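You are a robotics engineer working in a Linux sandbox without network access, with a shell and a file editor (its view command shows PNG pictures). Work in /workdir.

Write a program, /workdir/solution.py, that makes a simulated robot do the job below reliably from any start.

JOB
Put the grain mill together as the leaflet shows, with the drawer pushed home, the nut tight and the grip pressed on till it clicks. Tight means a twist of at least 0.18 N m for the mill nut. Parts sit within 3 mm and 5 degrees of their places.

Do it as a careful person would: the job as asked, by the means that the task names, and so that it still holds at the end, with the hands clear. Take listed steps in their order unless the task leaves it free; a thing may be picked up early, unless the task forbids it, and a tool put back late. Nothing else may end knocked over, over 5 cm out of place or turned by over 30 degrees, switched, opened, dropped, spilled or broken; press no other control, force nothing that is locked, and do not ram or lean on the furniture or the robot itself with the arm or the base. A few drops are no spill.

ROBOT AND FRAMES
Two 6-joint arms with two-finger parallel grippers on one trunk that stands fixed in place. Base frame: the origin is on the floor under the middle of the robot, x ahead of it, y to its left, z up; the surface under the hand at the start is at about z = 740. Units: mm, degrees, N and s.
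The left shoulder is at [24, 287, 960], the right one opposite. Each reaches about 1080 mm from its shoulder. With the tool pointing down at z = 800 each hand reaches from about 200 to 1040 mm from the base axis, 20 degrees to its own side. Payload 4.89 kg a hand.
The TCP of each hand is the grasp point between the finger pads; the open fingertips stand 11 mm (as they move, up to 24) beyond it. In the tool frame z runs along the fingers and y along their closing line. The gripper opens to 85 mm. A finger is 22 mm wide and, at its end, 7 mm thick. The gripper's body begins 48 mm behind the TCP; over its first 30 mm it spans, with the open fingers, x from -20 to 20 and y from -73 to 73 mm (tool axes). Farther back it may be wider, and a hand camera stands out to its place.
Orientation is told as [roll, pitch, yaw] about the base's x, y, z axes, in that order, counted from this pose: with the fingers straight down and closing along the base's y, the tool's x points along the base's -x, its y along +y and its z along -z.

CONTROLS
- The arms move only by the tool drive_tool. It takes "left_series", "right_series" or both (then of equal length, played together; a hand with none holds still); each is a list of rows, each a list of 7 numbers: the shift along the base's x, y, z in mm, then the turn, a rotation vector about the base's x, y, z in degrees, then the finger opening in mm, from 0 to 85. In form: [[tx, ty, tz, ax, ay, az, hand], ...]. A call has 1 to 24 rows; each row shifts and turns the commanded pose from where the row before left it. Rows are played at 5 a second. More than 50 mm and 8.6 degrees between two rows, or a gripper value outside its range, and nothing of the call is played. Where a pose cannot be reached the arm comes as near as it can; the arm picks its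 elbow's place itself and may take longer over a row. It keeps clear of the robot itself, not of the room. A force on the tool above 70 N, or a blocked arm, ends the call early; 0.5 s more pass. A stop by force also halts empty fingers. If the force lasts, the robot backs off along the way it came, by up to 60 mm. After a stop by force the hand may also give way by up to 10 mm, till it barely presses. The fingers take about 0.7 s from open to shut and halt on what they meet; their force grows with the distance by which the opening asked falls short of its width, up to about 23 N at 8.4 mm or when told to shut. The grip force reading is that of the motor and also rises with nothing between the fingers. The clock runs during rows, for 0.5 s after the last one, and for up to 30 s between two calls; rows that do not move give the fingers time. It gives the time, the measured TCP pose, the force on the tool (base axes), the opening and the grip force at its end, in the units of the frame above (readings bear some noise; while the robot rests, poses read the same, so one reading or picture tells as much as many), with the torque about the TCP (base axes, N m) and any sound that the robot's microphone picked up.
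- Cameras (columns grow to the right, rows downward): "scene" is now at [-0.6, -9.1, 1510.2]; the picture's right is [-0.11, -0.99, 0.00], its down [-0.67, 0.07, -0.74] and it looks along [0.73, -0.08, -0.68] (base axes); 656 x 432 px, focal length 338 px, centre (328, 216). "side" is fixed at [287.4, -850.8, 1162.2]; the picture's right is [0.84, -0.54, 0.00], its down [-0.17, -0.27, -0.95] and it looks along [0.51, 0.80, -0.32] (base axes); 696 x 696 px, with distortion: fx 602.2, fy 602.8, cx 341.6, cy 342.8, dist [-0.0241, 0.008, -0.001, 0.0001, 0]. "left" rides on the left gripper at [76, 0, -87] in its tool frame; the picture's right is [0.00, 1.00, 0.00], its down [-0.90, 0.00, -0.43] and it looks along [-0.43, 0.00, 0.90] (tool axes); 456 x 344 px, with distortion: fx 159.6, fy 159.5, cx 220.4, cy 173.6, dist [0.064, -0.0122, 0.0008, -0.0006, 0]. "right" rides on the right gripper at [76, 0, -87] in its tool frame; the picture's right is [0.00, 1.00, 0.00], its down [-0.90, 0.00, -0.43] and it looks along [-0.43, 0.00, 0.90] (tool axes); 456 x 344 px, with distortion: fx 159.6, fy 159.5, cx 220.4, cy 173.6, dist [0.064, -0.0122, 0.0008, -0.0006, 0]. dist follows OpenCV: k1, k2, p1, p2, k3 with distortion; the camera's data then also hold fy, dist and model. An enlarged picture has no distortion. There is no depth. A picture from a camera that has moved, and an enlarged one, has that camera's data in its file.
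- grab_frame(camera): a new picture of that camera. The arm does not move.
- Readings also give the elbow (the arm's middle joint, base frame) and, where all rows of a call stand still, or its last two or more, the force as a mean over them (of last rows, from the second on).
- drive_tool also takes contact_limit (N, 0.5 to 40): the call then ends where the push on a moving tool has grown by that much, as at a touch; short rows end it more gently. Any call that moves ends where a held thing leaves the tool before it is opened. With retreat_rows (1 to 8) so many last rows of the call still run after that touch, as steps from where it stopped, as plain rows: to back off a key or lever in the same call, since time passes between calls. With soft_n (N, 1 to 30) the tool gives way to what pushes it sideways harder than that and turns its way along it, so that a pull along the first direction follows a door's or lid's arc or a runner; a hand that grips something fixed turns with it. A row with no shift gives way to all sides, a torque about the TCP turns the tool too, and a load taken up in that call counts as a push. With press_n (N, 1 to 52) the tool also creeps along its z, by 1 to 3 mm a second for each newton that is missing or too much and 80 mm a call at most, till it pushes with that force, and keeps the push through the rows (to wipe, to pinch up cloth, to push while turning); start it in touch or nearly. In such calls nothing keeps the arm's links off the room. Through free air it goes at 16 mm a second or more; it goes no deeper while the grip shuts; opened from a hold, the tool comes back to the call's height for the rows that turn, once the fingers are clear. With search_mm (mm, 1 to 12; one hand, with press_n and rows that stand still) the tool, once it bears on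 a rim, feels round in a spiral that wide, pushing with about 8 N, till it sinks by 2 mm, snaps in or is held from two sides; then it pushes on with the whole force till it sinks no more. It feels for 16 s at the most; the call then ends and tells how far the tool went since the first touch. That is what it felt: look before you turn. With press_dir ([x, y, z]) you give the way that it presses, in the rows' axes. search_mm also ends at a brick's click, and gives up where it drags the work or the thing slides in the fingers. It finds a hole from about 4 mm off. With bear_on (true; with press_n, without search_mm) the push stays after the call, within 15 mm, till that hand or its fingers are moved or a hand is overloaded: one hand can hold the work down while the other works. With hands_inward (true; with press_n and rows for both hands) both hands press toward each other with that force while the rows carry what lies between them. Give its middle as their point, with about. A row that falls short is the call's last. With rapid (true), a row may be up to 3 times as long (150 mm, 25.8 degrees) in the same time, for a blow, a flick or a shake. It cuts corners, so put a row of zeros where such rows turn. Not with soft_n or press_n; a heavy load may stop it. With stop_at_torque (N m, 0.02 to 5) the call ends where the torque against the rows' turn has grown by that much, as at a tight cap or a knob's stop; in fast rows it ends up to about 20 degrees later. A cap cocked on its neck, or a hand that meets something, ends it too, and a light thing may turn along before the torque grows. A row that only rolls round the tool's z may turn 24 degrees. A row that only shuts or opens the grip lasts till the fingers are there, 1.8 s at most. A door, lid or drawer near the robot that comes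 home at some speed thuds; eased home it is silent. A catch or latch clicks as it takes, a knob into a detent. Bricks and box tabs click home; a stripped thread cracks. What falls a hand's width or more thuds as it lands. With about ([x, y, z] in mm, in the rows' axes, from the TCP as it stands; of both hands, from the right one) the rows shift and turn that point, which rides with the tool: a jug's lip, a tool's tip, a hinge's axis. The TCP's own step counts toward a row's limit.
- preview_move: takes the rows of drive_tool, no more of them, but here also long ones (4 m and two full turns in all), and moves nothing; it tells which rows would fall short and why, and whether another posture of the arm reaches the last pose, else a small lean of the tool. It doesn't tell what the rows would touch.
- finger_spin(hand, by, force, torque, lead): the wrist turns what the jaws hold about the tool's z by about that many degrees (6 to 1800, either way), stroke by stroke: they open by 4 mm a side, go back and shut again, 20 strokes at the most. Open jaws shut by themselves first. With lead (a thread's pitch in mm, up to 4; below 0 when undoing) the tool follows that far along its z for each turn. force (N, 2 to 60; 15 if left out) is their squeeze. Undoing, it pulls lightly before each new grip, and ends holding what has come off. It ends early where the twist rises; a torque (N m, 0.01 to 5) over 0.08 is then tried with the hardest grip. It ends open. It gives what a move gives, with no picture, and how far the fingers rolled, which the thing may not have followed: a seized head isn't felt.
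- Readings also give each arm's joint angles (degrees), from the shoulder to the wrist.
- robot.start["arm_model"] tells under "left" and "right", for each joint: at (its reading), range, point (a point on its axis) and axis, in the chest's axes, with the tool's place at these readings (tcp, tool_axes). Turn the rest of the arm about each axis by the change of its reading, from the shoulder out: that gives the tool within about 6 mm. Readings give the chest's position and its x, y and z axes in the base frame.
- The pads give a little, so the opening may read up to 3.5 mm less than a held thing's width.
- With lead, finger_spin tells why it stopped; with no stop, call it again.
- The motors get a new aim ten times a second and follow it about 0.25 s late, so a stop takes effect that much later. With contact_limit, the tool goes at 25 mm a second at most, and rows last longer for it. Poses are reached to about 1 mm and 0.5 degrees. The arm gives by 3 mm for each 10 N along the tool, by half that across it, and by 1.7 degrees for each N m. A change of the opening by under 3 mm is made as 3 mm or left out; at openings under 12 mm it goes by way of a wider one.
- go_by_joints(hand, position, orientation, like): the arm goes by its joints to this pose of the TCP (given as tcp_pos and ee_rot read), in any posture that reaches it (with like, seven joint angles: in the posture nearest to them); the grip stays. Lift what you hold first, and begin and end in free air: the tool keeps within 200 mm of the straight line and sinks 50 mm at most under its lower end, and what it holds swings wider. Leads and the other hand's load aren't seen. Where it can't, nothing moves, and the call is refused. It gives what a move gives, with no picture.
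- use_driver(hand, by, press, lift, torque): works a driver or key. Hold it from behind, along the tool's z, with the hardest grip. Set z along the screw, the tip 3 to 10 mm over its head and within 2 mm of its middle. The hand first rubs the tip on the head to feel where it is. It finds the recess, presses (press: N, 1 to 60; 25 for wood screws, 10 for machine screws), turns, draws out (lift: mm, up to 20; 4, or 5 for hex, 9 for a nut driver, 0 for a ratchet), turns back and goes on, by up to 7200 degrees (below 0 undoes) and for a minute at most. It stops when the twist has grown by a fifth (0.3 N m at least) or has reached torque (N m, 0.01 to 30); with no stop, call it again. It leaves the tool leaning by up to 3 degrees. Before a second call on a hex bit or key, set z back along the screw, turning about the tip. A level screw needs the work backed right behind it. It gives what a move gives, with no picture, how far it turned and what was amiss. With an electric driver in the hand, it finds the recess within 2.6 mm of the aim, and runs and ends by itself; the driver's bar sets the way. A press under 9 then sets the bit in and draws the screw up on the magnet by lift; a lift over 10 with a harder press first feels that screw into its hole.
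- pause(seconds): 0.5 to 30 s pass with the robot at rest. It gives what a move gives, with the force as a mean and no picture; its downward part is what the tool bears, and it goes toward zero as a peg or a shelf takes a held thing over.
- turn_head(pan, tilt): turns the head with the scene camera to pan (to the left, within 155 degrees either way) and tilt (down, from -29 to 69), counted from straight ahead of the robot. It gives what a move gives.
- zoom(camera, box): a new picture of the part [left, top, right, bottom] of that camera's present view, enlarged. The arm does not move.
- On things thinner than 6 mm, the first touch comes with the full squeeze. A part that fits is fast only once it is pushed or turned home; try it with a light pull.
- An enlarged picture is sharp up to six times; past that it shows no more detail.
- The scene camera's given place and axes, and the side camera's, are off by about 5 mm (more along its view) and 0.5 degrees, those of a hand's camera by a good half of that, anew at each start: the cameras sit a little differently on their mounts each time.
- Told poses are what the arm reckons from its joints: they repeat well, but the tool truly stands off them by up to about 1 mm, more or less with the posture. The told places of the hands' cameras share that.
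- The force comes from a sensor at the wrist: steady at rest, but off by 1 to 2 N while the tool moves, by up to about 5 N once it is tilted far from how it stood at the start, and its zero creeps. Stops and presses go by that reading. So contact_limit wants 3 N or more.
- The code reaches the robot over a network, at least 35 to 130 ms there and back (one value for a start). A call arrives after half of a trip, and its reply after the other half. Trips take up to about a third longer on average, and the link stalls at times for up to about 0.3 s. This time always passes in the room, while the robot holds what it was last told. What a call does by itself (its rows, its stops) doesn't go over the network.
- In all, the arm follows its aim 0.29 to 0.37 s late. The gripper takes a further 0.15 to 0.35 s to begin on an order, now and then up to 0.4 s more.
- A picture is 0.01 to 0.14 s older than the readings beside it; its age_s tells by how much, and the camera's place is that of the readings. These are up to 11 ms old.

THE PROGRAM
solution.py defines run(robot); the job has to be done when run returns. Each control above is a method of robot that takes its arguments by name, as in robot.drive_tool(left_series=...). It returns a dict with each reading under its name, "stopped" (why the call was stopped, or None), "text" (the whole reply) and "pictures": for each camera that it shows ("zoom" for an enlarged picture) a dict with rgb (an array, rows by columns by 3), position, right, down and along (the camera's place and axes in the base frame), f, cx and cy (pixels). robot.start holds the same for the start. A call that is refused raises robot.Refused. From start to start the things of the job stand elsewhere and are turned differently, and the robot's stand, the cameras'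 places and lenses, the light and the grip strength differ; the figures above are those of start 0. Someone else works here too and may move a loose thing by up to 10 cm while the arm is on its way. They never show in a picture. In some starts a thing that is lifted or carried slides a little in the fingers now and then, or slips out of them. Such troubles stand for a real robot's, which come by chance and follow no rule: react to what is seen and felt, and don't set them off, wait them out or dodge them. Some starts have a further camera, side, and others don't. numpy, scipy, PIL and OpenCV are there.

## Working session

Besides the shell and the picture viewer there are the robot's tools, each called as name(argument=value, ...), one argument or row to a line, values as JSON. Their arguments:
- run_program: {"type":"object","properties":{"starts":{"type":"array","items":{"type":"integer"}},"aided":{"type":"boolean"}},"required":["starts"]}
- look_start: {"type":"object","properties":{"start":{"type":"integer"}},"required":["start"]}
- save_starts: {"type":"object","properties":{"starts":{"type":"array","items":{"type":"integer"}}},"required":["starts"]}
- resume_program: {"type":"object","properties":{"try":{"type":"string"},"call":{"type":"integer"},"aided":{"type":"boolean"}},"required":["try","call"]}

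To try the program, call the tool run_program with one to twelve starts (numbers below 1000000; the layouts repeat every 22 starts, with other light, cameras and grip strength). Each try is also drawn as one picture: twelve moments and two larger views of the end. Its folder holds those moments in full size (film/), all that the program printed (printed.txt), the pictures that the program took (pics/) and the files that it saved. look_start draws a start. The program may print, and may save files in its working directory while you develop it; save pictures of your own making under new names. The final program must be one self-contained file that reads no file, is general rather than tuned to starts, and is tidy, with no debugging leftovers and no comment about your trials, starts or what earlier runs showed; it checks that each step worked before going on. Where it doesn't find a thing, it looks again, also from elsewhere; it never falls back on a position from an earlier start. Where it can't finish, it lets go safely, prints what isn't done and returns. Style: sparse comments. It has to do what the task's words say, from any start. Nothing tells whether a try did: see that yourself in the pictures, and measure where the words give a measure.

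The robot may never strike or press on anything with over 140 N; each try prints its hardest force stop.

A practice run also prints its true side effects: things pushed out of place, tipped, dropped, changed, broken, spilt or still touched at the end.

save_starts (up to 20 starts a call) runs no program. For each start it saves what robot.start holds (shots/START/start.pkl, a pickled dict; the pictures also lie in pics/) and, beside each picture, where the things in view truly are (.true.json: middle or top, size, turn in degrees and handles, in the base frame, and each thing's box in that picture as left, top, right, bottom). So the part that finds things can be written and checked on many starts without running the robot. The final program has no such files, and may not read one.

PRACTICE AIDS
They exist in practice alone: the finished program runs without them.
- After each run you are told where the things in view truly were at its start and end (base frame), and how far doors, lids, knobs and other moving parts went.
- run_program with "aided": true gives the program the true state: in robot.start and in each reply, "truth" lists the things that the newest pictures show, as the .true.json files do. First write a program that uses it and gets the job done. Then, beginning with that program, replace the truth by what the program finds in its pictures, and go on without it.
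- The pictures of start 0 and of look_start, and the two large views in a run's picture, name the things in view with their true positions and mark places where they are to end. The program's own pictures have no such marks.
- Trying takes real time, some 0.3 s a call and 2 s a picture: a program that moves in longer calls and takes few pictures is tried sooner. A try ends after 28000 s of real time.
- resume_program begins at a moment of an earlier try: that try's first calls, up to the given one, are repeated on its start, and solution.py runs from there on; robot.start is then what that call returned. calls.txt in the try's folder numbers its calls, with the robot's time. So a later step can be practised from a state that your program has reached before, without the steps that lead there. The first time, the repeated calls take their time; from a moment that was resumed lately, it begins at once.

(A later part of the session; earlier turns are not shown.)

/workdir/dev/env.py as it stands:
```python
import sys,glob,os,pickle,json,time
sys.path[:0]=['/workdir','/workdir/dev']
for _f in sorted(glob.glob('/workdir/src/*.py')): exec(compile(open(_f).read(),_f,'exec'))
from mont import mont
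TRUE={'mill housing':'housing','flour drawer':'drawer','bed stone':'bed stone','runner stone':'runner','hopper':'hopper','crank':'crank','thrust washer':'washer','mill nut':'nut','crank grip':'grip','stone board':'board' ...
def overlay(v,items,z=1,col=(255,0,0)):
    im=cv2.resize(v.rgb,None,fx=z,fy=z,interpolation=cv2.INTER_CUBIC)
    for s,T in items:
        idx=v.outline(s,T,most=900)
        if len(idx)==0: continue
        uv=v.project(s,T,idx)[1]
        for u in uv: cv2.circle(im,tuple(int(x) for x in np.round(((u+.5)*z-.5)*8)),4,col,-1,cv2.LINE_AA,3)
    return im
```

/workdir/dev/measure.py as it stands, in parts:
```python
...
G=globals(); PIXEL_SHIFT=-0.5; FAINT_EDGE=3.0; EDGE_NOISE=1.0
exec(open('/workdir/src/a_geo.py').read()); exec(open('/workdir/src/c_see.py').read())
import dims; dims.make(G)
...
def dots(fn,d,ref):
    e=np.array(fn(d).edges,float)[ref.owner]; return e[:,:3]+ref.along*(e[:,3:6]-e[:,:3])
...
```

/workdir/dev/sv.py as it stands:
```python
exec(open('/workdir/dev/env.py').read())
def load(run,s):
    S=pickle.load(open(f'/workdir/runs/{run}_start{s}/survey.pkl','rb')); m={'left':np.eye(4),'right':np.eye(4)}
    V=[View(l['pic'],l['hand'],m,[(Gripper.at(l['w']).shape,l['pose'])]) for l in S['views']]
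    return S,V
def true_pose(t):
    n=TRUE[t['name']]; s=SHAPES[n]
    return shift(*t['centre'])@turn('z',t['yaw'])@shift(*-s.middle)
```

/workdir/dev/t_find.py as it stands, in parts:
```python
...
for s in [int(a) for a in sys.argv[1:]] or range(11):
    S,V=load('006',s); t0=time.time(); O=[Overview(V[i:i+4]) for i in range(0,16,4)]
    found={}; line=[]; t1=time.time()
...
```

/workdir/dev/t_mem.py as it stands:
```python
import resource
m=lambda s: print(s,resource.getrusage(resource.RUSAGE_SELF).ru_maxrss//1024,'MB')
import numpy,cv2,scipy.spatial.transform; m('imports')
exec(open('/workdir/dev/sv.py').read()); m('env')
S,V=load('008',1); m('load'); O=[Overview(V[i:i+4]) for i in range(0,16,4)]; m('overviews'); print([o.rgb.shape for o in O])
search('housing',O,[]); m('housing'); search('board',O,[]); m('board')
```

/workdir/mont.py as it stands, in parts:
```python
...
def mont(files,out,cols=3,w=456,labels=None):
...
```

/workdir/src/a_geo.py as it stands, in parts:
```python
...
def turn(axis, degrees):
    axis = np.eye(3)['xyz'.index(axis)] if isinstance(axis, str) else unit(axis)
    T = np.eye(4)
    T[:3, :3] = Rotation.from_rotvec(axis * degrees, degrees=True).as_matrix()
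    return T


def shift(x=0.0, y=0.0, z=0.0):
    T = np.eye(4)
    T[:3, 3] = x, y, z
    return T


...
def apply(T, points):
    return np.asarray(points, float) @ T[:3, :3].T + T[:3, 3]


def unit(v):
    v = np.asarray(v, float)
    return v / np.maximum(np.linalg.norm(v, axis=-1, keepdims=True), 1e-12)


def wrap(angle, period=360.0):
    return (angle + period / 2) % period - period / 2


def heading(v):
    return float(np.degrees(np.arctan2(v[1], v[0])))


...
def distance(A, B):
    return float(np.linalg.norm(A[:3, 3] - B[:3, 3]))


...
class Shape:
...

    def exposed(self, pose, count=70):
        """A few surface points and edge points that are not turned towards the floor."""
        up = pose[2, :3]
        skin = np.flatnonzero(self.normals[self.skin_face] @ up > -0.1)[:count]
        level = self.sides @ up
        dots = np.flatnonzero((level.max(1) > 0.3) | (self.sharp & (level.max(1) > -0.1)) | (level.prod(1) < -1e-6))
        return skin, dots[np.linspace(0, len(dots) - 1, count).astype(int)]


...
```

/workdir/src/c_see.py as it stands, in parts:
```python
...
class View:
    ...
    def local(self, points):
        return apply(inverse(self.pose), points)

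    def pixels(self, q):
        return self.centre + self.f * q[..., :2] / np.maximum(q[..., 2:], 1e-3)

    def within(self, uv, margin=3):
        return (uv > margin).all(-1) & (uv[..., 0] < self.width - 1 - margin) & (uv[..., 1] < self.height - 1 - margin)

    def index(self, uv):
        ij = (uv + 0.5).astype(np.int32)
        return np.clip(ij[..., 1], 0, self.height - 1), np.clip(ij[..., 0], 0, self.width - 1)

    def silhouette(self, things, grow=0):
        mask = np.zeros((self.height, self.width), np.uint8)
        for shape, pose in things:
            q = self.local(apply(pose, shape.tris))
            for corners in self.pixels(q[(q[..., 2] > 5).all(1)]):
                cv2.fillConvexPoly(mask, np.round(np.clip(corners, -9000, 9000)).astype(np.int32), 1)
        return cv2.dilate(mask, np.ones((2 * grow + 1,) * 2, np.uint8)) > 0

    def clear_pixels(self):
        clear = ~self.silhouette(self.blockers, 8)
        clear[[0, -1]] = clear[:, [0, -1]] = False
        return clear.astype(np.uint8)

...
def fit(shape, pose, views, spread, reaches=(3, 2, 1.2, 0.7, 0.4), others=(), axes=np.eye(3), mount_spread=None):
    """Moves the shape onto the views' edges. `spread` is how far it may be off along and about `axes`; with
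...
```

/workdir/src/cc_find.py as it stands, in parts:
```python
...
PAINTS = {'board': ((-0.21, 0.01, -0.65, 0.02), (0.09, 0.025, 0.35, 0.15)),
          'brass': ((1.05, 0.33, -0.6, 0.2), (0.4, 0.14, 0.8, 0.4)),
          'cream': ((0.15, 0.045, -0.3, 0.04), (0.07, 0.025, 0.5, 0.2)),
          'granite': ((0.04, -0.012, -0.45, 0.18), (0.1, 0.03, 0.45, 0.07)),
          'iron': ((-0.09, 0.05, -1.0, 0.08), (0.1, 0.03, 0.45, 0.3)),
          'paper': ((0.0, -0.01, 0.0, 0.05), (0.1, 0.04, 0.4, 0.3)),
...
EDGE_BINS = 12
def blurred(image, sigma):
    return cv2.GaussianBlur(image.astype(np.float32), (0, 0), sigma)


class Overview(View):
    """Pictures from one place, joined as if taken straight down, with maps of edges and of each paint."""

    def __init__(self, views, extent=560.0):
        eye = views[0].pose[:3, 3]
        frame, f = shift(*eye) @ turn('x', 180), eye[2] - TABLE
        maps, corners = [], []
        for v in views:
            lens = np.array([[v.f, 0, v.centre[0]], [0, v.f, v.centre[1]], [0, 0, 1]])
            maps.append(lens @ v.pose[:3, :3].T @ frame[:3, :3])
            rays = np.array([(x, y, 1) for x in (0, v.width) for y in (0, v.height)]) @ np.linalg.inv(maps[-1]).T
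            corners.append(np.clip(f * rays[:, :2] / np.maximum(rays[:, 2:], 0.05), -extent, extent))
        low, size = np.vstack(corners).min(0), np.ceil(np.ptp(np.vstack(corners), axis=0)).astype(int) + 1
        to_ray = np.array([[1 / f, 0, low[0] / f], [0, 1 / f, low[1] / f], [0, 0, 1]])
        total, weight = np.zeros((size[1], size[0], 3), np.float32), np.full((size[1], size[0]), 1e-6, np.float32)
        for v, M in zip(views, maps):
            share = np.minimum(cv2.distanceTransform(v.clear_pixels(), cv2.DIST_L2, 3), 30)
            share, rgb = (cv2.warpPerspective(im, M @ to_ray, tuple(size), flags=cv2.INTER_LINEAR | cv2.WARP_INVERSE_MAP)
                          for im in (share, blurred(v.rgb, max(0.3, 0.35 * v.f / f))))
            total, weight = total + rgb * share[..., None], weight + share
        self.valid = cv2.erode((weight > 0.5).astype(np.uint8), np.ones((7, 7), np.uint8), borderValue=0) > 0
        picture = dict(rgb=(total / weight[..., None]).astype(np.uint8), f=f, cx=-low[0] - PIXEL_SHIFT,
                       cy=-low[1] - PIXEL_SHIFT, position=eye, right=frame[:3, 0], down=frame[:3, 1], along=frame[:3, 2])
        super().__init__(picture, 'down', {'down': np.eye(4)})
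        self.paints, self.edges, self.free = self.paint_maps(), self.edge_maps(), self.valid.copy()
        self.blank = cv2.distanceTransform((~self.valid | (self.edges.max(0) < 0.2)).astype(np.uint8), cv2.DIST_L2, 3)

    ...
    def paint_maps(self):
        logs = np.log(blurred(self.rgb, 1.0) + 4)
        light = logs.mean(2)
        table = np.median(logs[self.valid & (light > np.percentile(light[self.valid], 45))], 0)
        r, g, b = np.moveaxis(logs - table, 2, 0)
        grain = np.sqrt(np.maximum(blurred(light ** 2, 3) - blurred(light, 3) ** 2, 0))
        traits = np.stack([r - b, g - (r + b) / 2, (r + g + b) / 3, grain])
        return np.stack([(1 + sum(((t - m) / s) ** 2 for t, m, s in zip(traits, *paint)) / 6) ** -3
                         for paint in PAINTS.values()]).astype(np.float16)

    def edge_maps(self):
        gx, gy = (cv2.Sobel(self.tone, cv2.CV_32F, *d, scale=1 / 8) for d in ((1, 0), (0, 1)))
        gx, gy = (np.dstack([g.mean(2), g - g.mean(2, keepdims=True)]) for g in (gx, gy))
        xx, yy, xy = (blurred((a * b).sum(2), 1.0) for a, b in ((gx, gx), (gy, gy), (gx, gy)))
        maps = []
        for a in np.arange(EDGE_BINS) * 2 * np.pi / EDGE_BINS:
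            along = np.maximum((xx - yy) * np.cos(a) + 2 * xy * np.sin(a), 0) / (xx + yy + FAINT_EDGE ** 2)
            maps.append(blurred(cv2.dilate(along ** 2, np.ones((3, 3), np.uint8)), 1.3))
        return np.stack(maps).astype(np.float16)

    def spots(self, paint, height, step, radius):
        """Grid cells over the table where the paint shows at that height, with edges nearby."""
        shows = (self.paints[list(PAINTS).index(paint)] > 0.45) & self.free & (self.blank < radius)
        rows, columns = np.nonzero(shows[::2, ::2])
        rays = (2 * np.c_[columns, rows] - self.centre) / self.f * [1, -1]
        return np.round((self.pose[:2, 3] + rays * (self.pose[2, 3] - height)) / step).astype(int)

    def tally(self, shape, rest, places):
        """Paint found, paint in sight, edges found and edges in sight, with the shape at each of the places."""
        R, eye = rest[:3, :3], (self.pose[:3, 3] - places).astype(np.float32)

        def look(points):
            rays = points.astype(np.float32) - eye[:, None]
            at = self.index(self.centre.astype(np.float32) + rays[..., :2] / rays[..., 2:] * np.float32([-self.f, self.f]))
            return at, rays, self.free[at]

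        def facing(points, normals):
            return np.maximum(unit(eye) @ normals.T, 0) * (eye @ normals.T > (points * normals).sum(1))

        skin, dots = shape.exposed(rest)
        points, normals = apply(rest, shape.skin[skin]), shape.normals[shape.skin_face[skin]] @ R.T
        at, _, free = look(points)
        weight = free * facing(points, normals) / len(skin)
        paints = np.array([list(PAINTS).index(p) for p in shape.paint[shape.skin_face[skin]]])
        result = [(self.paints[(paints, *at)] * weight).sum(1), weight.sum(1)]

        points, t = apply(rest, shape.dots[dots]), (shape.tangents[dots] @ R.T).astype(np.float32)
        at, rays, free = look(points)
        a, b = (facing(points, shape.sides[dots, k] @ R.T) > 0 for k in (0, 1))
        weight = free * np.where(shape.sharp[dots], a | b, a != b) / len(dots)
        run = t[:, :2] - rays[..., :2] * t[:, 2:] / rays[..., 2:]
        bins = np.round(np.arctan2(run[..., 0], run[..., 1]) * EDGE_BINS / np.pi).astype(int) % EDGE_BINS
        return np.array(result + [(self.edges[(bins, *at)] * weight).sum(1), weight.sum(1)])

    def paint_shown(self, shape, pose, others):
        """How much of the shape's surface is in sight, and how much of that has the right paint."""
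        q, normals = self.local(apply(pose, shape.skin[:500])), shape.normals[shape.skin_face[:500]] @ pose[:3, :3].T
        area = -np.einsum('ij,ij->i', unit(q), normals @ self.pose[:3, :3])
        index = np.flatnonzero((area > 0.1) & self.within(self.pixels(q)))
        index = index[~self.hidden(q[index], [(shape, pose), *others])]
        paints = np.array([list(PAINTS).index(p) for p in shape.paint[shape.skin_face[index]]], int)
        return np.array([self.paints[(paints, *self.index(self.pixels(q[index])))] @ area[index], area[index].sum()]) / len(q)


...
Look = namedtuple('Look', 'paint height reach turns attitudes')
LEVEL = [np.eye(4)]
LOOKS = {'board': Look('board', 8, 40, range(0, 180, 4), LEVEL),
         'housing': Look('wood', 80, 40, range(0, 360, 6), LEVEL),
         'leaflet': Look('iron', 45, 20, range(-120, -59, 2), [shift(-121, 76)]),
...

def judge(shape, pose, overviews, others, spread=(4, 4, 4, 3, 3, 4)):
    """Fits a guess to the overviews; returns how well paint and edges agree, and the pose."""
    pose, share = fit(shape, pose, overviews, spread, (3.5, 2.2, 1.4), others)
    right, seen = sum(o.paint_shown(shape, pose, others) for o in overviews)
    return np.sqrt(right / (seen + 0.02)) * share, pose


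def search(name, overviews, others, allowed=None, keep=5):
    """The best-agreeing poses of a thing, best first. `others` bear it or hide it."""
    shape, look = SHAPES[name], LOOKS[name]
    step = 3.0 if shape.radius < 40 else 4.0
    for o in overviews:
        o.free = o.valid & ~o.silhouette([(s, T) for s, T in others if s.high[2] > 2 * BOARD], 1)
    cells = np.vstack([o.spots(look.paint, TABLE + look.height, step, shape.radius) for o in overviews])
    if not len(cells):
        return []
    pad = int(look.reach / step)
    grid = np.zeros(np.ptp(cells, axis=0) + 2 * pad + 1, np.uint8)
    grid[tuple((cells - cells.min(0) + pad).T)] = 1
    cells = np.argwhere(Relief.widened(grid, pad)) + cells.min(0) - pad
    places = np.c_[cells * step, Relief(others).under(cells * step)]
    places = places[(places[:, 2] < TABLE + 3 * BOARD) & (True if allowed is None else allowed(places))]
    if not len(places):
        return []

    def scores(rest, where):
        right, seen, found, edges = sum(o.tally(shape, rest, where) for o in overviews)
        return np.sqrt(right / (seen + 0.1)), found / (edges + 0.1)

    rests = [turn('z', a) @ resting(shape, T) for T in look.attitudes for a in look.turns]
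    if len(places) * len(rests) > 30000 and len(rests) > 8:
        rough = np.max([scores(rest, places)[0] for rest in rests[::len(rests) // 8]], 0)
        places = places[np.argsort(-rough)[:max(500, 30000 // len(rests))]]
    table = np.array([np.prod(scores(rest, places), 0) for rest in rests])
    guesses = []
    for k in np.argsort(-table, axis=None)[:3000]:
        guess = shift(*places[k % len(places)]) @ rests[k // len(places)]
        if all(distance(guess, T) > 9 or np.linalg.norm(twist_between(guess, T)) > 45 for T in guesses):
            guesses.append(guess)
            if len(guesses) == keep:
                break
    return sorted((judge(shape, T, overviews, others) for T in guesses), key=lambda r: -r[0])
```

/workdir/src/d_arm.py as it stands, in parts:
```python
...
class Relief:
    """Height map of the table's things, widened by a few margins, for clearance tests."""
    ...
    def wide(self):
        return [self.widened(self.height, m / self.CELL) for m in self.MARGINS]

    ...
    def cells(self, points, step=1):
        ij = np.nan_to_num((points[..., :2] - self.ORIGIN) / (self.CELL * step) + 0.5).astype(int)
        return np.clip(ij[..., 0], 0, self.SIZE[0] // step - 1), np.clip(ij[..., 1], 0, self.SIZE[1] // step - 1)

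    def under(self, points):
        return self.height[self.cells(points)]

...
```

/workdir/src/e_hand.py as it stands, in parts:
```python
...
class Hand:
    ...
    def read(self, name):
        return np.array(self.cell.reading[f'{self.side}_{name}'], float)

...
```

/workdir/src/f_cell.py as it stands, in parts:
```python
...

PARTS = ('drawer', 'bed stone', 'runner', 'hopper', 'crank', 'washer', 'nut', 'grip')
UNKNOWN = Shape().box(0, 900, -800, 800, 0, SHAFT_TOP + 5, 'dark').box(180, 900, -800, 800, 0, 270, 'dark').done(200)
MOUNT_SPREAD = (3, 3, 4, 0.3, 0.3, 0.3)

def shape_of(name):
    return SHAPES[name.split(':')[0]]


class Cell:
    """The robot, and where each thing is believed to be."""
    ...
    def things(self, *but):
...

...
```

```bash
cd /workdir; python3 - <<'E'
p='src/cc_find.py'; s=open(p).read()
s=s.replace('''        return np.stack([(1 + sum(((t - m) / s) ** 2 for t, m, s in zip(traits, *paint)) / 6) ** -3
                         for paint in PAINTS.values()]).astype(np.float16)
''','''        return np.stack([as_bytes((1 + sum(((t - m) / s) ** 2 for t, m, s in zip(traits, *paint)) / 6) ** -3)
                         for paint in PAINTS.values()])
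''')
s=s.replace("traits = np.stack([r - b, g - (r + b) / 2, (r + g + b) / 3, grain])","traits = r - b, g - (r + b) / 2, (r + g + b) / 3, grain")
i=s.index("    def edge_maps"); j=s.index("    def spots")
s=s[:i]+'''    def edge_maps(self):
        xx = yy = xy = 0
        grey = self.tone.mean(2)
        for layer in [grey] + [self.tone[..., k] - grey for k in range(3)]:
            gx, gy = (cv2.Sobel(layer, cv2.CV_32F, *d, scale=1 / 8) for d in ((1, 0), (0, 1)))
            xx, yy, xy = xx + blurred(gx * gx, 1), yy + blurred(gy * gy, 1), xy + blurred(gx * gy, 1)
        maps = []
        for a in np.arange(EDGE_BINS, dtype=np.float32) * 2 * np.pi / EDGE_BINS:
            along = np.maximum((xx - yy) * np.cos(a) + 2 * xy * np.sin(a), 0) / (xx + yy + FAINT_EDGE ** 2)
            maps.append(as_bytes(blurred(cv2.dilate(along ** 2, np.ones((3, 3), np.uint8)), 1.3)))
        return np.stack(maps)

'''+s[j:]
s=s.replace('''class Overview(View):''','''def as_bytes(shares):
    return (shares * 255).astype(np.uint8)


class Overview(View):''')
s=s.replace("self.edges.max(0) < 0.2","self.edges.max(0) < 50").replace("> 0.45) & self.free","> 115) & self.free")
s=s.replace("(self.paints[(paints, *at)] * weight).sum(1),","(self.paints[(paints, *at)] * weight).sum(1) / 255,").replace("(self.edges[(bins, *at)] * weight).sum(1),","(self.edges[(bins, *at)] * weight).sum(1) / 255,")
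s=s.replace('''        return np.array([self.paints[(paints, *self.index(self.pixels(q[index])))] @ area[index], area[index].sum()]) / len(q)
''','''        right = self.paints[(paints, *self.index(self.pixels(q[index])))] / 255
        return np.array([right @ area[index], area[index].sum()]) / len(q)
''')
s=s.replace('''        right, seen, found, edges = sum(o.tally(shape, rest, where) for o in overviews)
''','''        chunks = np.array_split(where, len(where) // 1500 + 1)
        right, seen, found, edges = np.hstack([sum(o.tally(shape, rest, c) for o in overviews) for c in chunks])
''')
s=s.replace("extent=560.0","extent=480.0")
open(p,'w').write(s)
p='dev/sv.py'; s=open(p).read()
s=s.replace("m={'left':np.eye(4),'right':np.eye(4)}","m=S.get('mounts',{'left':np.eye(4),'right':np.eye(4)})")
open(p,'w').write(s)
p='dev/t_find.py'; s=open(p).read()
s=s.replace("load('006',s)","load('008',s)").replace("e>12 or","e>5 or")
open(p,'w').write(s)
E
python3 dev/t_mem.py; export OMP_NUM_THREADS=1 OPENBLAS_NUM_THREADS=1; time (python3 dev/t_find.py 1 2 3 4 > /tmp/a.txt & python3 dev/t_find.py 5 7 8 9 10 > /tmp/b.txt; wait); cat /tmp/a.txt /tmp/b.txt | sed -E 's/ [0-9.]+s//g; s/ +/ /g'
```

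```text
imports 77 MB
env 91 MB
load 136 MB
overviews 264 MB
[(961, 582, 3), (961, 535, 3), (961, 578, 3), (961, 535, 3)]
housing 266 MB
board 266 MB
1 boar 0.54/0.44 e[ 0 -1 -4]0 | boar 0.53/0.34 e[ 0 1 -1]0 | hous 0.61/0.46 e[1 0 0]-0 | leaf 0.33/0.32 e[ 9 92 -5]-1 BAD | hopp 0.60/0.00 e[0 1 2]0 | draw 0.58/0.41 e[ 0 -1 -1]-0 | runn 0.55/0.46 e[0 1 1]-2 | bed 0.62/0.42 e[0 2 2]0 | cran 0.54/0.22 e[ 0 -2 1]-0 | nut 0.69/0.36 e[ 5 -3 -9]0 BAD | grip 0.64/0.30 e[ 1 1 -1]0 | wash 0.73/0.36 e[-1 -1 1]0
2 boar 0.55/0.51 e[1 0 0]-0 | boar 0.51/0.36 e[-1 -1 -6]-0 BAD | hous 0.55/0.41 e[0 0 0]0 | leaf 0.55/0.38 e[-3 -2 2]0 | hopp 0.52/0.25 e[2 0 0]0 | draw 0.60/0.38 e[-1 -1 0]0 | runn 0.50/0.43 e[1 1 0]2 | bed 0.58/0.47 e[1 1 1]0 | cran 0.34/0.29 e[ 3 2 -9]2 BAD | nut 0.67/0.27 e[-2 -1 0]0 | grip 0.79/0.34 e[ 0 -1 -3]0 | wash 0.46/0.33 e[ 0 1 -6]0 BAD
5 boar 0.49/0.34 e[ 0 0 -6]0 BAD | boar 0.51/0.36 e[0 0 0]0 | hous 0.57/0.45 e[0 0 2]-0 | leaf 0.43/0.34 e[-1 -9 1]-1 BAD | hopp 0.48/0.21 e[0 0 1]0 | draw 0.67/0.47 e[1 0 1]0 | runn 0.52/0.34 e[0 0 1]0 | bed 0.53/0.31 e[0 0 1]0 | cran 0.59/0.28 e[0 1 0]-0 | nut 0.67/0.46 e[ 1 0 -1]0 | grip 0.66/0.20 e[2 1 0]0 | wash 0.75/0.50 e[1 0 0]0
7 boar 0.51/0.31 e[ 2 -1 -1]-0 | boar 0.44/0.29 e[-1 -1 -4]-0 | hous 0.51/0.40 e[-1 -1 2]0 | leaf 0.42/0.38 e[ 3 -4 -6]-3 BAD | hopp 0.53/0.23 e[ 0 -1 2]0 | draw 0.50/0.36 e[1 0 2]-0 | runn 0.58/0.44 e[-1 -1 1]-20 BAD | bed 0.60/0.32 e[ 1 -1 1]0 | cran 0.42/0.25 e[-1 0 -1]-0 | nut 0.61/0.34 e[ 2 -1 -6]0 BAD | grip 0.29/0.25 e[-5 -2 5]0 BAD | wash 0.57/0.11 e[-2 -1 1]0
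8 boar 0.53/0.37 e[ 0 1 -5]0 BAD | boar 0.53/0.38 e[-2 0 0]-0 | hous 0.55/0.40 e[-2 1 3]-0 | leaf 0.51/0.44 e[-2 0 -2]-1 | hopp 0.25/0.11 e[-2 -3 -1]0 | draw 0.64/0.45 e[-1 2 2]1 | runn 0.53/0.41 e[-2 0 3]-6 BAD | bed 0.55/0.23 e[-2 0 4]0 | cran 0.41/0.22 e[ 1 2 -1]1 | nut 0.59/0.31 e[ 0 1 -1]0 | grip 0.80/0.37 e[ 1 0 -2]0 | wash 0.70/0.18 e[0 1 1]0
9 boar 0.56/0.55 e[-1 0 -1]0 | boar 0.57/0.34 e[-2 0 -5]0 BAD | hous 0.57/0.43 e[-2 0 3]-1 | leaf 0.46/0.42 e[ 0 -8 -2]2 BAD | hopp 0.59/0.21 e[ 0 -1 1]0 | draw 0.66/0.44 e[-2 0 1]-0 | runn 0.52/0.36 e[ 7 2 -14]-2 BAD | bed 0.50/0.31 e[-1 0 1]0 | cran 0.47/0.26 e[-1 1 -1]-1 | nut 0.60/0.59 e[-3 1 7]0 BAD | grip 0.72/0.40 e[-2 1 1]0 | wash 0.69/0.46 e[-1 1 1]0
10 boar 0.45/0.44 e[ 0 1 -1]1 | boar 0.44/0.33 e[-1 -2 -6]-0 BAD | hous 0.48/0.37 e[ 2 -1 0]-0 | leaf 0.29/0.28 e[-14 255 2]2 BAD | hopp 0.51/0.28 e[-1 2 1]0 | draw 0.61/0.31 e[ 0 -1 -1]0 | runn 0.48/0.40 e[-2 1 1]-1 | bed 0.55/0.44 e[0 1 2]0 | cran 0.51/0.38 e[ 8 1 -14]-4 BAD | nut 0.69/0.29 e[ 0 -2 0]0 | grip 0.77/0.45 e[ 2 -2 -1]0 | wash 0.72/0.15 e[ 1 -2 0]0Traceback (most recent call last):
  File "/workdir/dev/t_find.py", line 3, in <module>
    S,V=load('008',s); t0=time.time(); O=[Overview(V[i:i+4]) for i in range(0,16,4)]
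                                          ~~~~~~~~^^^^^^^^^^
  File "/workdir/src/cc_find.py", line 46, in __init__
    self.paints, self.edges, self.free = self.paint_maps(), self.edge_maps(), self.valid.copy()
                                         ~~~~~~~~~~~~~~~^^
  File "/workdir/src/cc_find.py", line 55, in paint_maps
    table = np.median(logs[self.valid & (light > np.percentile(light[self.valid], 45))], 0)
                                                 ~~~~~~~~~~~~~^^^^^^^^^^^^^^^^^^^^^^^
    return _quantile_unchecked(
        a, q, axis, out, overwrite_input, method, keepdims, weights)
    return _ureduce(a,
                    func=_quantile_ureduce_func,
    ...<5 lines>...
                    overwrite_input=overwrite_input,
                    method=method)
    r = func(a, **kwargs)
    result = _quantile(arr,
                       quantiles=q,
    ...<2 lines>...
                       out=out,
                       weights=wgt)
    slices_having_nans = np.isnan(arr[-1, ...])
                                  ~~~^^^^^^^^^
IndexError: index -1 is out of bounds for axis 0 with size 0

real	1m54.248s
user	2m37.435s
sys	0m0.312s
```

```bash
cd /workdir; sed -i 's/q\[(q\[..., 2\] > 5).all(1)\]/q[(q[..., 2] > 22).all(1)]/' src/c_see.py; cat > dev/t_leaf.py <<'E'
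exec(open('/workdir/dev/sv.py').read())
ims=[]
for s in (1,10,7):
    S,V=load('008',s); O=[Overview(V[i:i+4]) for i in range(0,16,4)]
    sh=SHAPES['leaflet']; T=true_pose(S['truth']['mill leaflet']); oth=[(SHAPES['housing'],S['housing'])]
    print(s,judge(sh,T,O,oth)[0], [o.paint_shown(sh,T,oth).round(2) for o in O], fit(sh,T,O,(4,4,.1,.1,.1,2),(3.5,2.2,1.4),oth)[1])
    for o in O[1::2]:
        im=overlay(o,[(sh,T)]); pm=np.dstack([o.paints[4],o.paints[5],o.edges.max(0)])
        ims+=[np.rot90(im).copy()[:330],np.rot90(pm).copy()[:330]]
mont(ims[:8],'/workdir/pics/m.png',2,680)
E
rm pics/m.png; python3 dev/t_leaf.py
```

```text
1 0.5672881645004519 [array([0., 0.]), array([0.12, 0.19]), array([0., 0.]), array([0.06, 0.1 ])] 0.7693308059619081
10 0.5546522078774071 [array([0., 0.]), array([0.06, 0.11]), array([0., 0.]), array([0.09, 0.13])] 0.7296236306907742
7 0.5655712578311968 [array([0., 0.]), array([0.12, 0.22]), array([0., 0.]), array([0.04, 0.08])] 0.7819804699851347
```

```bash
cd /workdir; python3 - <<'E'
p='src/cc_find.py'; s=open(p).read()
s=s.replace("if len(places) * len(rests) > 30000 and len(rests) > 8:","if len(places) * len(rests) > 30000 and np.ptp(look.turns) > 90:")
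i=s.index("def judge"); j=s.index("def search")
s=s[:i]+'''def judge(shape, pose, overviews, others, spread):
    """Fits a guess to the overviews; returns how well paint and edges agree, and the pose."""
    pose, share = fit(shape, pose, overviews, spread, (3.5, 2.2, 1.4), others)
    right, seen = sum(o.paint_shown(shape, pose, others) for o in overviews)
    return np.sqrt(right / (seen + 0.02)) * share, pose


'''+s[j:]
s=s.replace('''    return sorted((judge(shape, T, overviews, others) for T in guesses), key=lambda r: -r[0])
''','''    score, pose = max((judge(shape, T, overviews, others, ON_FLOOR) for T in guesses), key=lambda r: r[0])
    if shape.radius < 110:
        for start in (pose, shift(z=5) @ pose):
            askew, other = judge(shape, start, overviews, others, (4, 4, 2, 3, 3, 4))
            if askew > 1.12 * score:
                score, pose = askew / 1.12, other
    return score, pose
''').replace("return []","return 0.0, None").replace('"""The best-agreeing poses of a thing, best first. `others` bear it or hide it."""','"""The pose of a thing that agrees best with the overviews, and how well. `others` bear it or hide it."""')
s=s.replace("LEVEL = [np.eye(4)]\n","LEVEL = [np.eye(4)]\nON_FLOOR = (4, 4, 0.05, 0.02, 0.02, 4)\n")
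open(p,'w').write(s)
p='src/f_cell.py'; s=open(p).read()
s+='''
    def find(self, name, overviews):
        """Looks for a thing in the overviews and notes its pose; returns how well it agreed."""
        others = self.things(name)
        boards = [T for key, T in self.poses.items() if key.startswith('board') and key != name]

        def allowed(places):
            if name.startswith('board'):
                return np.all([np.linalg.norm(places - T[:3, 3], axis=1) > 200 for T in [*boards, self.poses['housing']][:-1]]
                              + [places[:, 2] < TABLE + 1], 0)
            if name == 'leaflet':
                return (places[:, 2] < TABLE + 1) & (places[:, 0] > self.poses['housing'][0, 3])
            return True

        if name == 'rests':
            score, pose = max((fit(SHAPES[name], T @ turn('z', a), overviews, [0.01] * 6, (1.5,), others)[::-1]
                               for T in boards for a in (0, 180)), key=lambda r: r[0], default=(0.0, None))
        else:
            score, pose = search(name.split(':')[0], overviews, others, allowed)
        if score > SURE:
            self.poses[name] = pose
        return score
'''
s=s.replace("MOUNT_SPREAD =","SURE = 0.3\nMOUNT_SPREAD =")
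s=s.replace("for T in [*boards, self.poses['housing']][:-1]]","for T in boards]")
open(p,'w').write(s)
E
cat > dev/t_find.py <<'E'
exec(open('/workdir/dev/sv.py').read())
run=sys.argv[1]
for s in [int(a) for a in sys.argv[2:]]:
    S,V=load(run,s); t0=time.time(); O=[Overview(V[i:i+4]) for i in range(0,16,4)]
    c=Cell.__new__(Cell); c.poses={'housing':S['housing']}; line=[]
    c.poses['housing']=true_pose(S['truth']['mill housing'])
    for key in ('board:1','board:2','leaflet','hopper','drawer','runner','bed stone','rests','crank','nut','grip','washer'):
        n=key.split(':')[0]; t=time.time(); sc=c.find(key,O)
        if key not in c.poses: line.append(f'{key}:NONE {sc:.2f}'); continue
        T=c.poses[key]; m=apply(T,SHAPES[n].middle)
        tr=[t_ for k,t_ in S['truth'].items() if TRUE.get(k)==n or (n=='rests' and k=='crank board')]
        if not tr: continue
        t_=min(tr,key=lambda t:np.linalg.norm(t['centre']-m))
        if n in('board','rests'): m=np.r_[T[:2,3],t_['centre'][2]]
        e=np.linalg.norm(t_['centre']-m)
        ey=wrap(heading(T[:3,0])-t_['yaw'],180 if n=='board' else 360) if n in('board','leaflet','drawer','crank','rests') else wrap(heading(T[:3,2])+90-t_['yaw']) if n=='grip' else 0
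        line.append(f"{key[:4]} {sc:.2f}"+(f" BAD{np.round(m-t_['centre']).astype(int)}{ey:.0f}" if e>4.5 or abs(ey)>5 else ''))
    print(s,f'{time.time()-t0:.0f}s','|'.join(line),flush=True)
    pickle.dump(c.poses,open(f'/workdir/dev/found_{s}.pkl','wb'))
E
export OMP_NUM_THREADS=1 OPENBLAS_NUM_THREADS=1; time (python3 dev/t_find.py 008 1 2 3 4 > /tmp/a.txt & python3 dev/t_find.py 008 5 7 8 9 10 > /tmp/b.txt; wait); cat /tmp/a.txt /tmp/b.txt
```

```text
1 19s boar 0.50|boar 0.55|leaf 0.56|hopp 0.59|draw 0.57|runn 0.54|bed  0.60|rest 0.60|cran 0.49 BAD[ 5 -3 -8]0|nut 0.62|grip 0.63 BAD[1 0 0]-90|wash 0.71
2 17s boar 0.51|boar 0.49|leaf 0.54|hopp 0.52|draw 0.60|runn 0.45|bed  0.56|rest 0.42|cran 0.46|nut 0.65|grip 0.78 BAD[-2 -1  0]-141|wash 0.64
3 17s boar 0.58|boar 0.49|leaf 0.56|hopp 0.61|draw 0.65|runn 0.57|bed  0.61|rest 0.38|cran 0.62|nut 0.61|grip:NONE 0.26|wash 0.72
4 17s boar 0.54|boar 0.48|leaf 0.62|hopp 0.49|draw 0.56|runn 0.52|bed  0.51|rest 0.45|cran 0.56|nut 0.69|grip 0.70 BAD[ 0 -2  0]-38|wash 0.67
5 19s boar 0.46|boar 0.53|leaf 0.52|hopp 0.47|draw 0.67|runn 0.51|bed  0.52|rest 0.54|cran 0.53 BAD[ 5  2 -7]0|nut 0.64|grip 0.67 BAD[1 1 1]-92|wash 0.75
7 20s boar 0.57|boar 0.44|leaf 0.57|hopp 0.52|draw 0.51|runn 0.58|bed  0.58|rest 0.42|cran 0.43|nut 0.58|grip:NONE 0.26|wash 0.56
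8 17s boar 0.50|boar 0.51|leaf 0.54|hopp 0.39|draw 0.63|runn 0.51|bed  0.52|rest 0.47|cran 0.37|nut 0.56|grip 0.80|wash 0.69
9 17s boar 0.54|boar 0.59|leaf 0.56|hopp 0.59|draw 0.65|runn 0.48|bed  0.48|rest 0.35|cran 0.49|nut 0.58|grip 0.67 BAD[-1  1  0]178|wash 0.68
10 21s boar 0.46|boar 0.43|leaf 0.51|hopp 0.50|draw 0.60|runn 0.47|bed  0.52|rest 0.58|cran 0.45 BAD[ 4  0 -8]-2|nut 0.69|grip 0.77 BAD[ 1 -2  0]-90|wash 0.72
real	1m35.370s
user	2m45.707s
sys	0m0.356s
```

```bash
cd /workdir; cat > dev/t_show.py <<'E'
exec(open('/workdir/dev/sv.py').read())
ims=[]
for s,name in ((3,'crank grip'),(7,'crank grip'),(10,'crank')):
    S,V=load('008',s); O=[Overview(V[i:i+4]) for i in range(0,16,4)]; P=pickle.load(open(f'/workdir/dev/found_{s}.pkl','rb'))
    c=np.array(S['truth'][name]['centre'])
    for o in O:
        uv=o.pixels(o.local(c))
        if o.within(uv):
            im=overlay(o,[(shape_of(k),T) for k,T in P.items() if k in('drawer','crank','grip','rests')],2)
            ims.append(np.rot90(cv2.getRectSubPix(im,(400,300)[::-1],tuple(float(x) for x in uv*2))).copy())
mont(ims,'/workdir/pics/m.png',3,400)
E
rm -f pics/m.png; python3 dev/t_show.py
```

```text
(no output)
```

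View /workdir/pics/m.png

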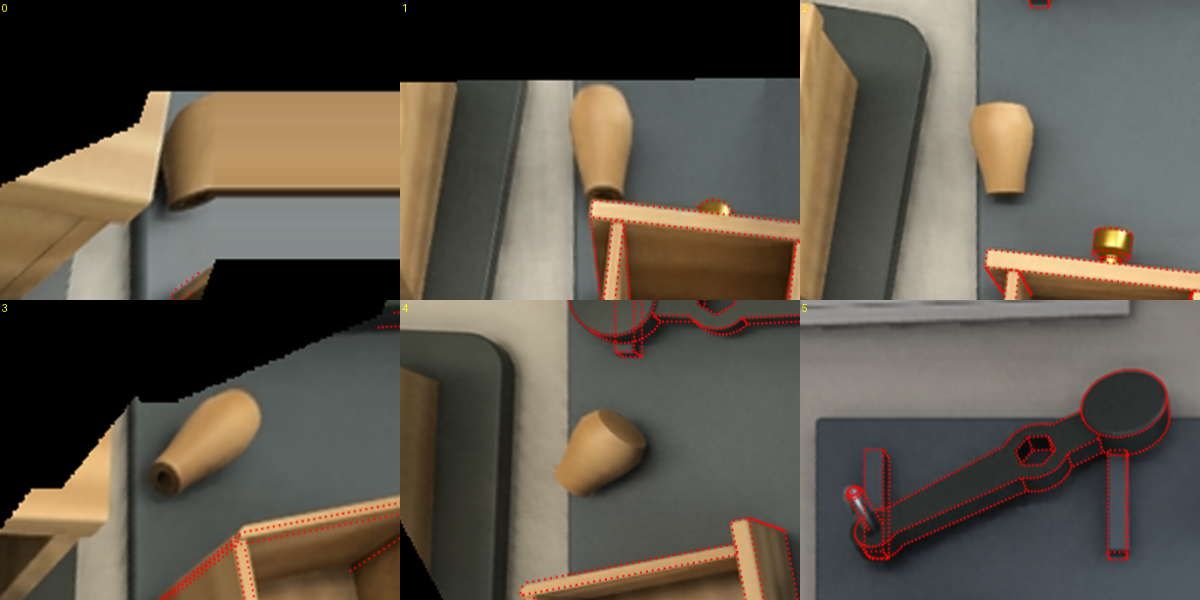

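```bash
cd /workdir; cat > dev/t_g.py <<'E'
exec(open('/workdir/dev/sv.py').read())
ims=[]
for s in (3,7,5,2):
    S,V=load('008',s); O=[Overview(V[i:i+4]) for i in range(0,16,4)]; P=pickle.load(open(f'/workdir/dev/found_{s}.pkl','rb'))
    oth=[(shape_of(k),T) for k,T in P.items() if k!='grip']; sh=SHAPES['grip']
    c=np.array(S['truth']['crank grip']['centre'])
    R=[judge(sh,shift(*c)@turn('z',a)@turn('y',78)@shift(z=-20.7),O,oth,(4,4,1,.1,.1,10)) for a in range(0,360,20)]
    sc,T=max(R,key=lambda r:r[0]); print(s,round(sc,2),apply(T,sh.middle)-c,heading(T[:3,2]),[o.paint_shown(sh,T,oth).round(2) for o in O],fit(sh,T,O,[1]*6,(1.4,),oth)[1])
    sc2,T2=search('grip',O,oth); print('  search',sc2,apply(T2,sh.middle)-c,heading(T2[:3,2]))
    for v in V:
        uv=v.pixels(v.local(c))
        if v.within(uv,15) and v.clear_pixels()[v.index(uv)] and v.camera=='right':
            ims.append(cv2.getRectSubPix(overlay(v,[(sh,T)],4),(300,300),tuple(float(x) for x in uv*4)))
mont(ims[:8],'/workdir/pics/m.png',4,300)
E
rm -f pics/m.png; python3 dev/t_g.py
```

```text
3 0.69 [ 0.49868964 -0.90285744  0.04925597] 1.9795802614428608 [array([0.08, 0.14]), array([0., 0.]), array([0.16, 0.22]), array([0.16, 0.22])] 0.8521737858096267
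  search 0.261416359901418 [ 4.53631905 -6.96239972  0.82306396] -127.4132212348341
7 0.53 [-0.90338938  0.39231713  2.33804025] -51.85559341472774 [array([0.15, 0.23]), array([0., 0.]), array([0.03, 0.07]), array([0.14, 0.22])] 0.7081251639689425
  search 0.26023976061783083 [-4.48186708 -2.11485535  5.55365234] 179.43919613790715
5 0.67 [1.46232485 0.65444142 0.40927539] 50.633678919515624 [array([0., 0.]), array([0., 0.]), array([0.05, 0.1 ]), array([0.18, 0.23])] 0.8192390508095372
  search 0.6738903596677941 [1.20125503 0.77215255 0.86119105] 50.18844473053174
2 0.78 [-1.57456246 -0.94392483 -0.87953603] -12.284288467675223 [array([0., 0.]), array([0., 0.]), array([0., 0.]), array([0.19, 0.23])] 0.8918825535574185
  search 0.777079695388004 [-2.27990924 -0.82568615  0.28565063] -12.433828521673593
```

View /workdir/pics/m.png

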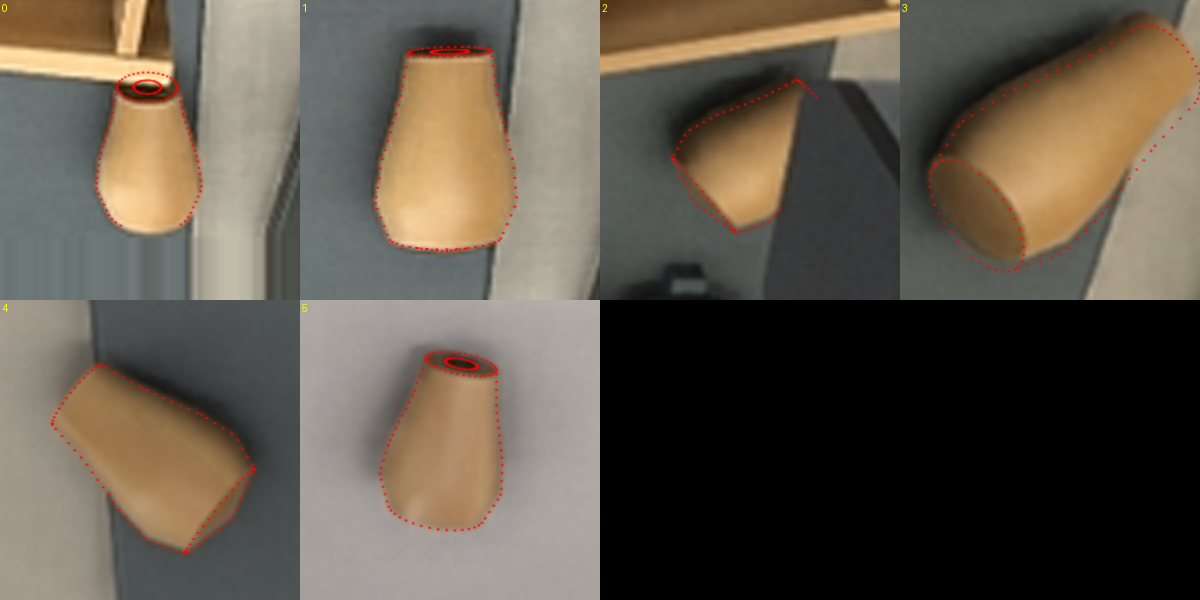

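```bash
cd /workdir; python3 - <<'E'
p='src/cc_find.py'; s=open(p).read()
s=s.replace('''        a, b = (facing(points, shape.sides[dots, k] @ R.T) > 0 for k in (0, 1))
        weight = free * np.where(shape.sharp[dots], a | b, a != b) / len(dots)
''','''        sides = shape.sides[dots] @ R.T
        grazing = np.abs(unit(eye) @ sides.mean(1).T) < 0.3
        weight = free * np.where(shape.sharp[dots], facing(points, sides[:, 0]) + facing(points, sides[:, 1]) > 0, grazing) / len(dots)
''')
s=s.replace('''    places = np.c_[cells * step, Relief(others).under(cells * step)]
''','''    floor = Relief(others)
    places = np.c_[cells * step, floor.under(cells * step)]
    if shape.radius < 110:
        places = np.unique(np.vstack([places, np.c_[cells * step, floor.wide[-1][floor.cells(places)]]]).round(1), axis=0)
''')
s=s.replace("distance(guess, T) > 9 or","distance(guess, T) > 7 or").replace("keep=5","keep=6")
open(p,'w').write(s)
p='src/a_geo.py'; s=open(p).read()
s=s.replace("dots = np.flatnonzero((level.max(1) > 0.3) | (self.sharp & (level.max(1) > -0.1)) | (level.prod(1) < -1e-6))",
"dots = np.flatnonzero(np.where(self.sharp, level.max(1) > -0.1, np.abs(level.mean(1)) < 0.65))")
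s=s.replace("        return skin, dots[np.linspace(0, len(dots) - 1, count).astype(int)]","        return skin, np.random.default_rng(0).permutation(dots)[:2 * count]").replace("count=70","count=60")
open(p,'w').write(s)
p='dev/t_find.py'; s=open(p).read()
s=s.replace(" else wrap(heading(T[:3,2])+90-t_['yaw']) if n=='grip' else 0"," else 0")
open(p,'w').write(s)
E
export OMP_NUM_THREADS=1 OPENBLAS_NUM_THREADS=1; time (python3 dev/t_find.py 008 1 2 3 4 > /tmp/a.txt & python3 dev/t_find.py 008 5 7 8 9 10 > /tmp/b.txt; wait); cat /tmp/a.txt /tmp/b.txt
```

```text
1 27s boar 0.50|boar 0.55|leaf 0.56|hopp 0.59|draw 0.57|runn 0.54|bed  0.60|rest 0.62|cran 0.49|nut 0.62|grip 0.63|wash 0.71
2 27s boar 0.52|board:2:NONE 0.26|leaf 0.54|hopp 0.46|draw 0.60|runn 0.42 BAD[ 3  6 -8]0|bed  0.51|rest 0.42|cran 0.46|nut 0.65|grip 0.78|wash 0.64
3 25s boar 0.58|boar 0.49|leaf 0.56|hopp 0.61|draw 0.65|runn 0.55|bed  0.61|rest 0.38|cran 0.62|nut 0.61|grip 0.69|wash 0.72
4 26s boar 0.54|boar 0.48|leaf 0.62|hopp 0.49|draw 0.55|runn 0.52|bed  0.52|rest 0.46|cran 0.56|nut 0.68|grip 0.70|wash 0.67
5 26s boar 0.46|boar 0.53|leaf 0.52|hopp 0.47|draw 0.67|runn 0.51|bed  0.52|rest 0.54|cran 0.58|nut 0.64|grip 0.67|wash 0.75
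7 29s boar 0.56|boar 0.44|leaf 0.56|hopp 0.52|draw 0.55|runn 0.58|bed  0.59|rest 0.42|cran 0.43|nut 0.58|grip 0.52|wash 0.56
8 25s boar 0.50|boar 0.51|leaf 0.50|hopp 0.39|draw 0.64|runn 0.50|bed  0.52|rest 0.48|cran 0.44|nut 0.56|grip 0.80|wash 0.69
9 26s boar 0.54|boar 0.59|leaf 0.56|hopp 0.59|draw 0.65|runn 0.52|bed  0.47|rest 0.36|cran 0.49|nut 0.57|grip 0.68|wash 0.68
10 29s boar 0.43|boar 0.46|leaf 0.52|hopp 0.49|draw 0.60|runn 0.46|bed  0.51|rest 0.59|cran 0.44 BAD[ 4  0 -8]-2|nut 0.69|grip 0.77|wash 0.72
real	2m15.923s
user	4m0.421s
sys	0m0.369s
```

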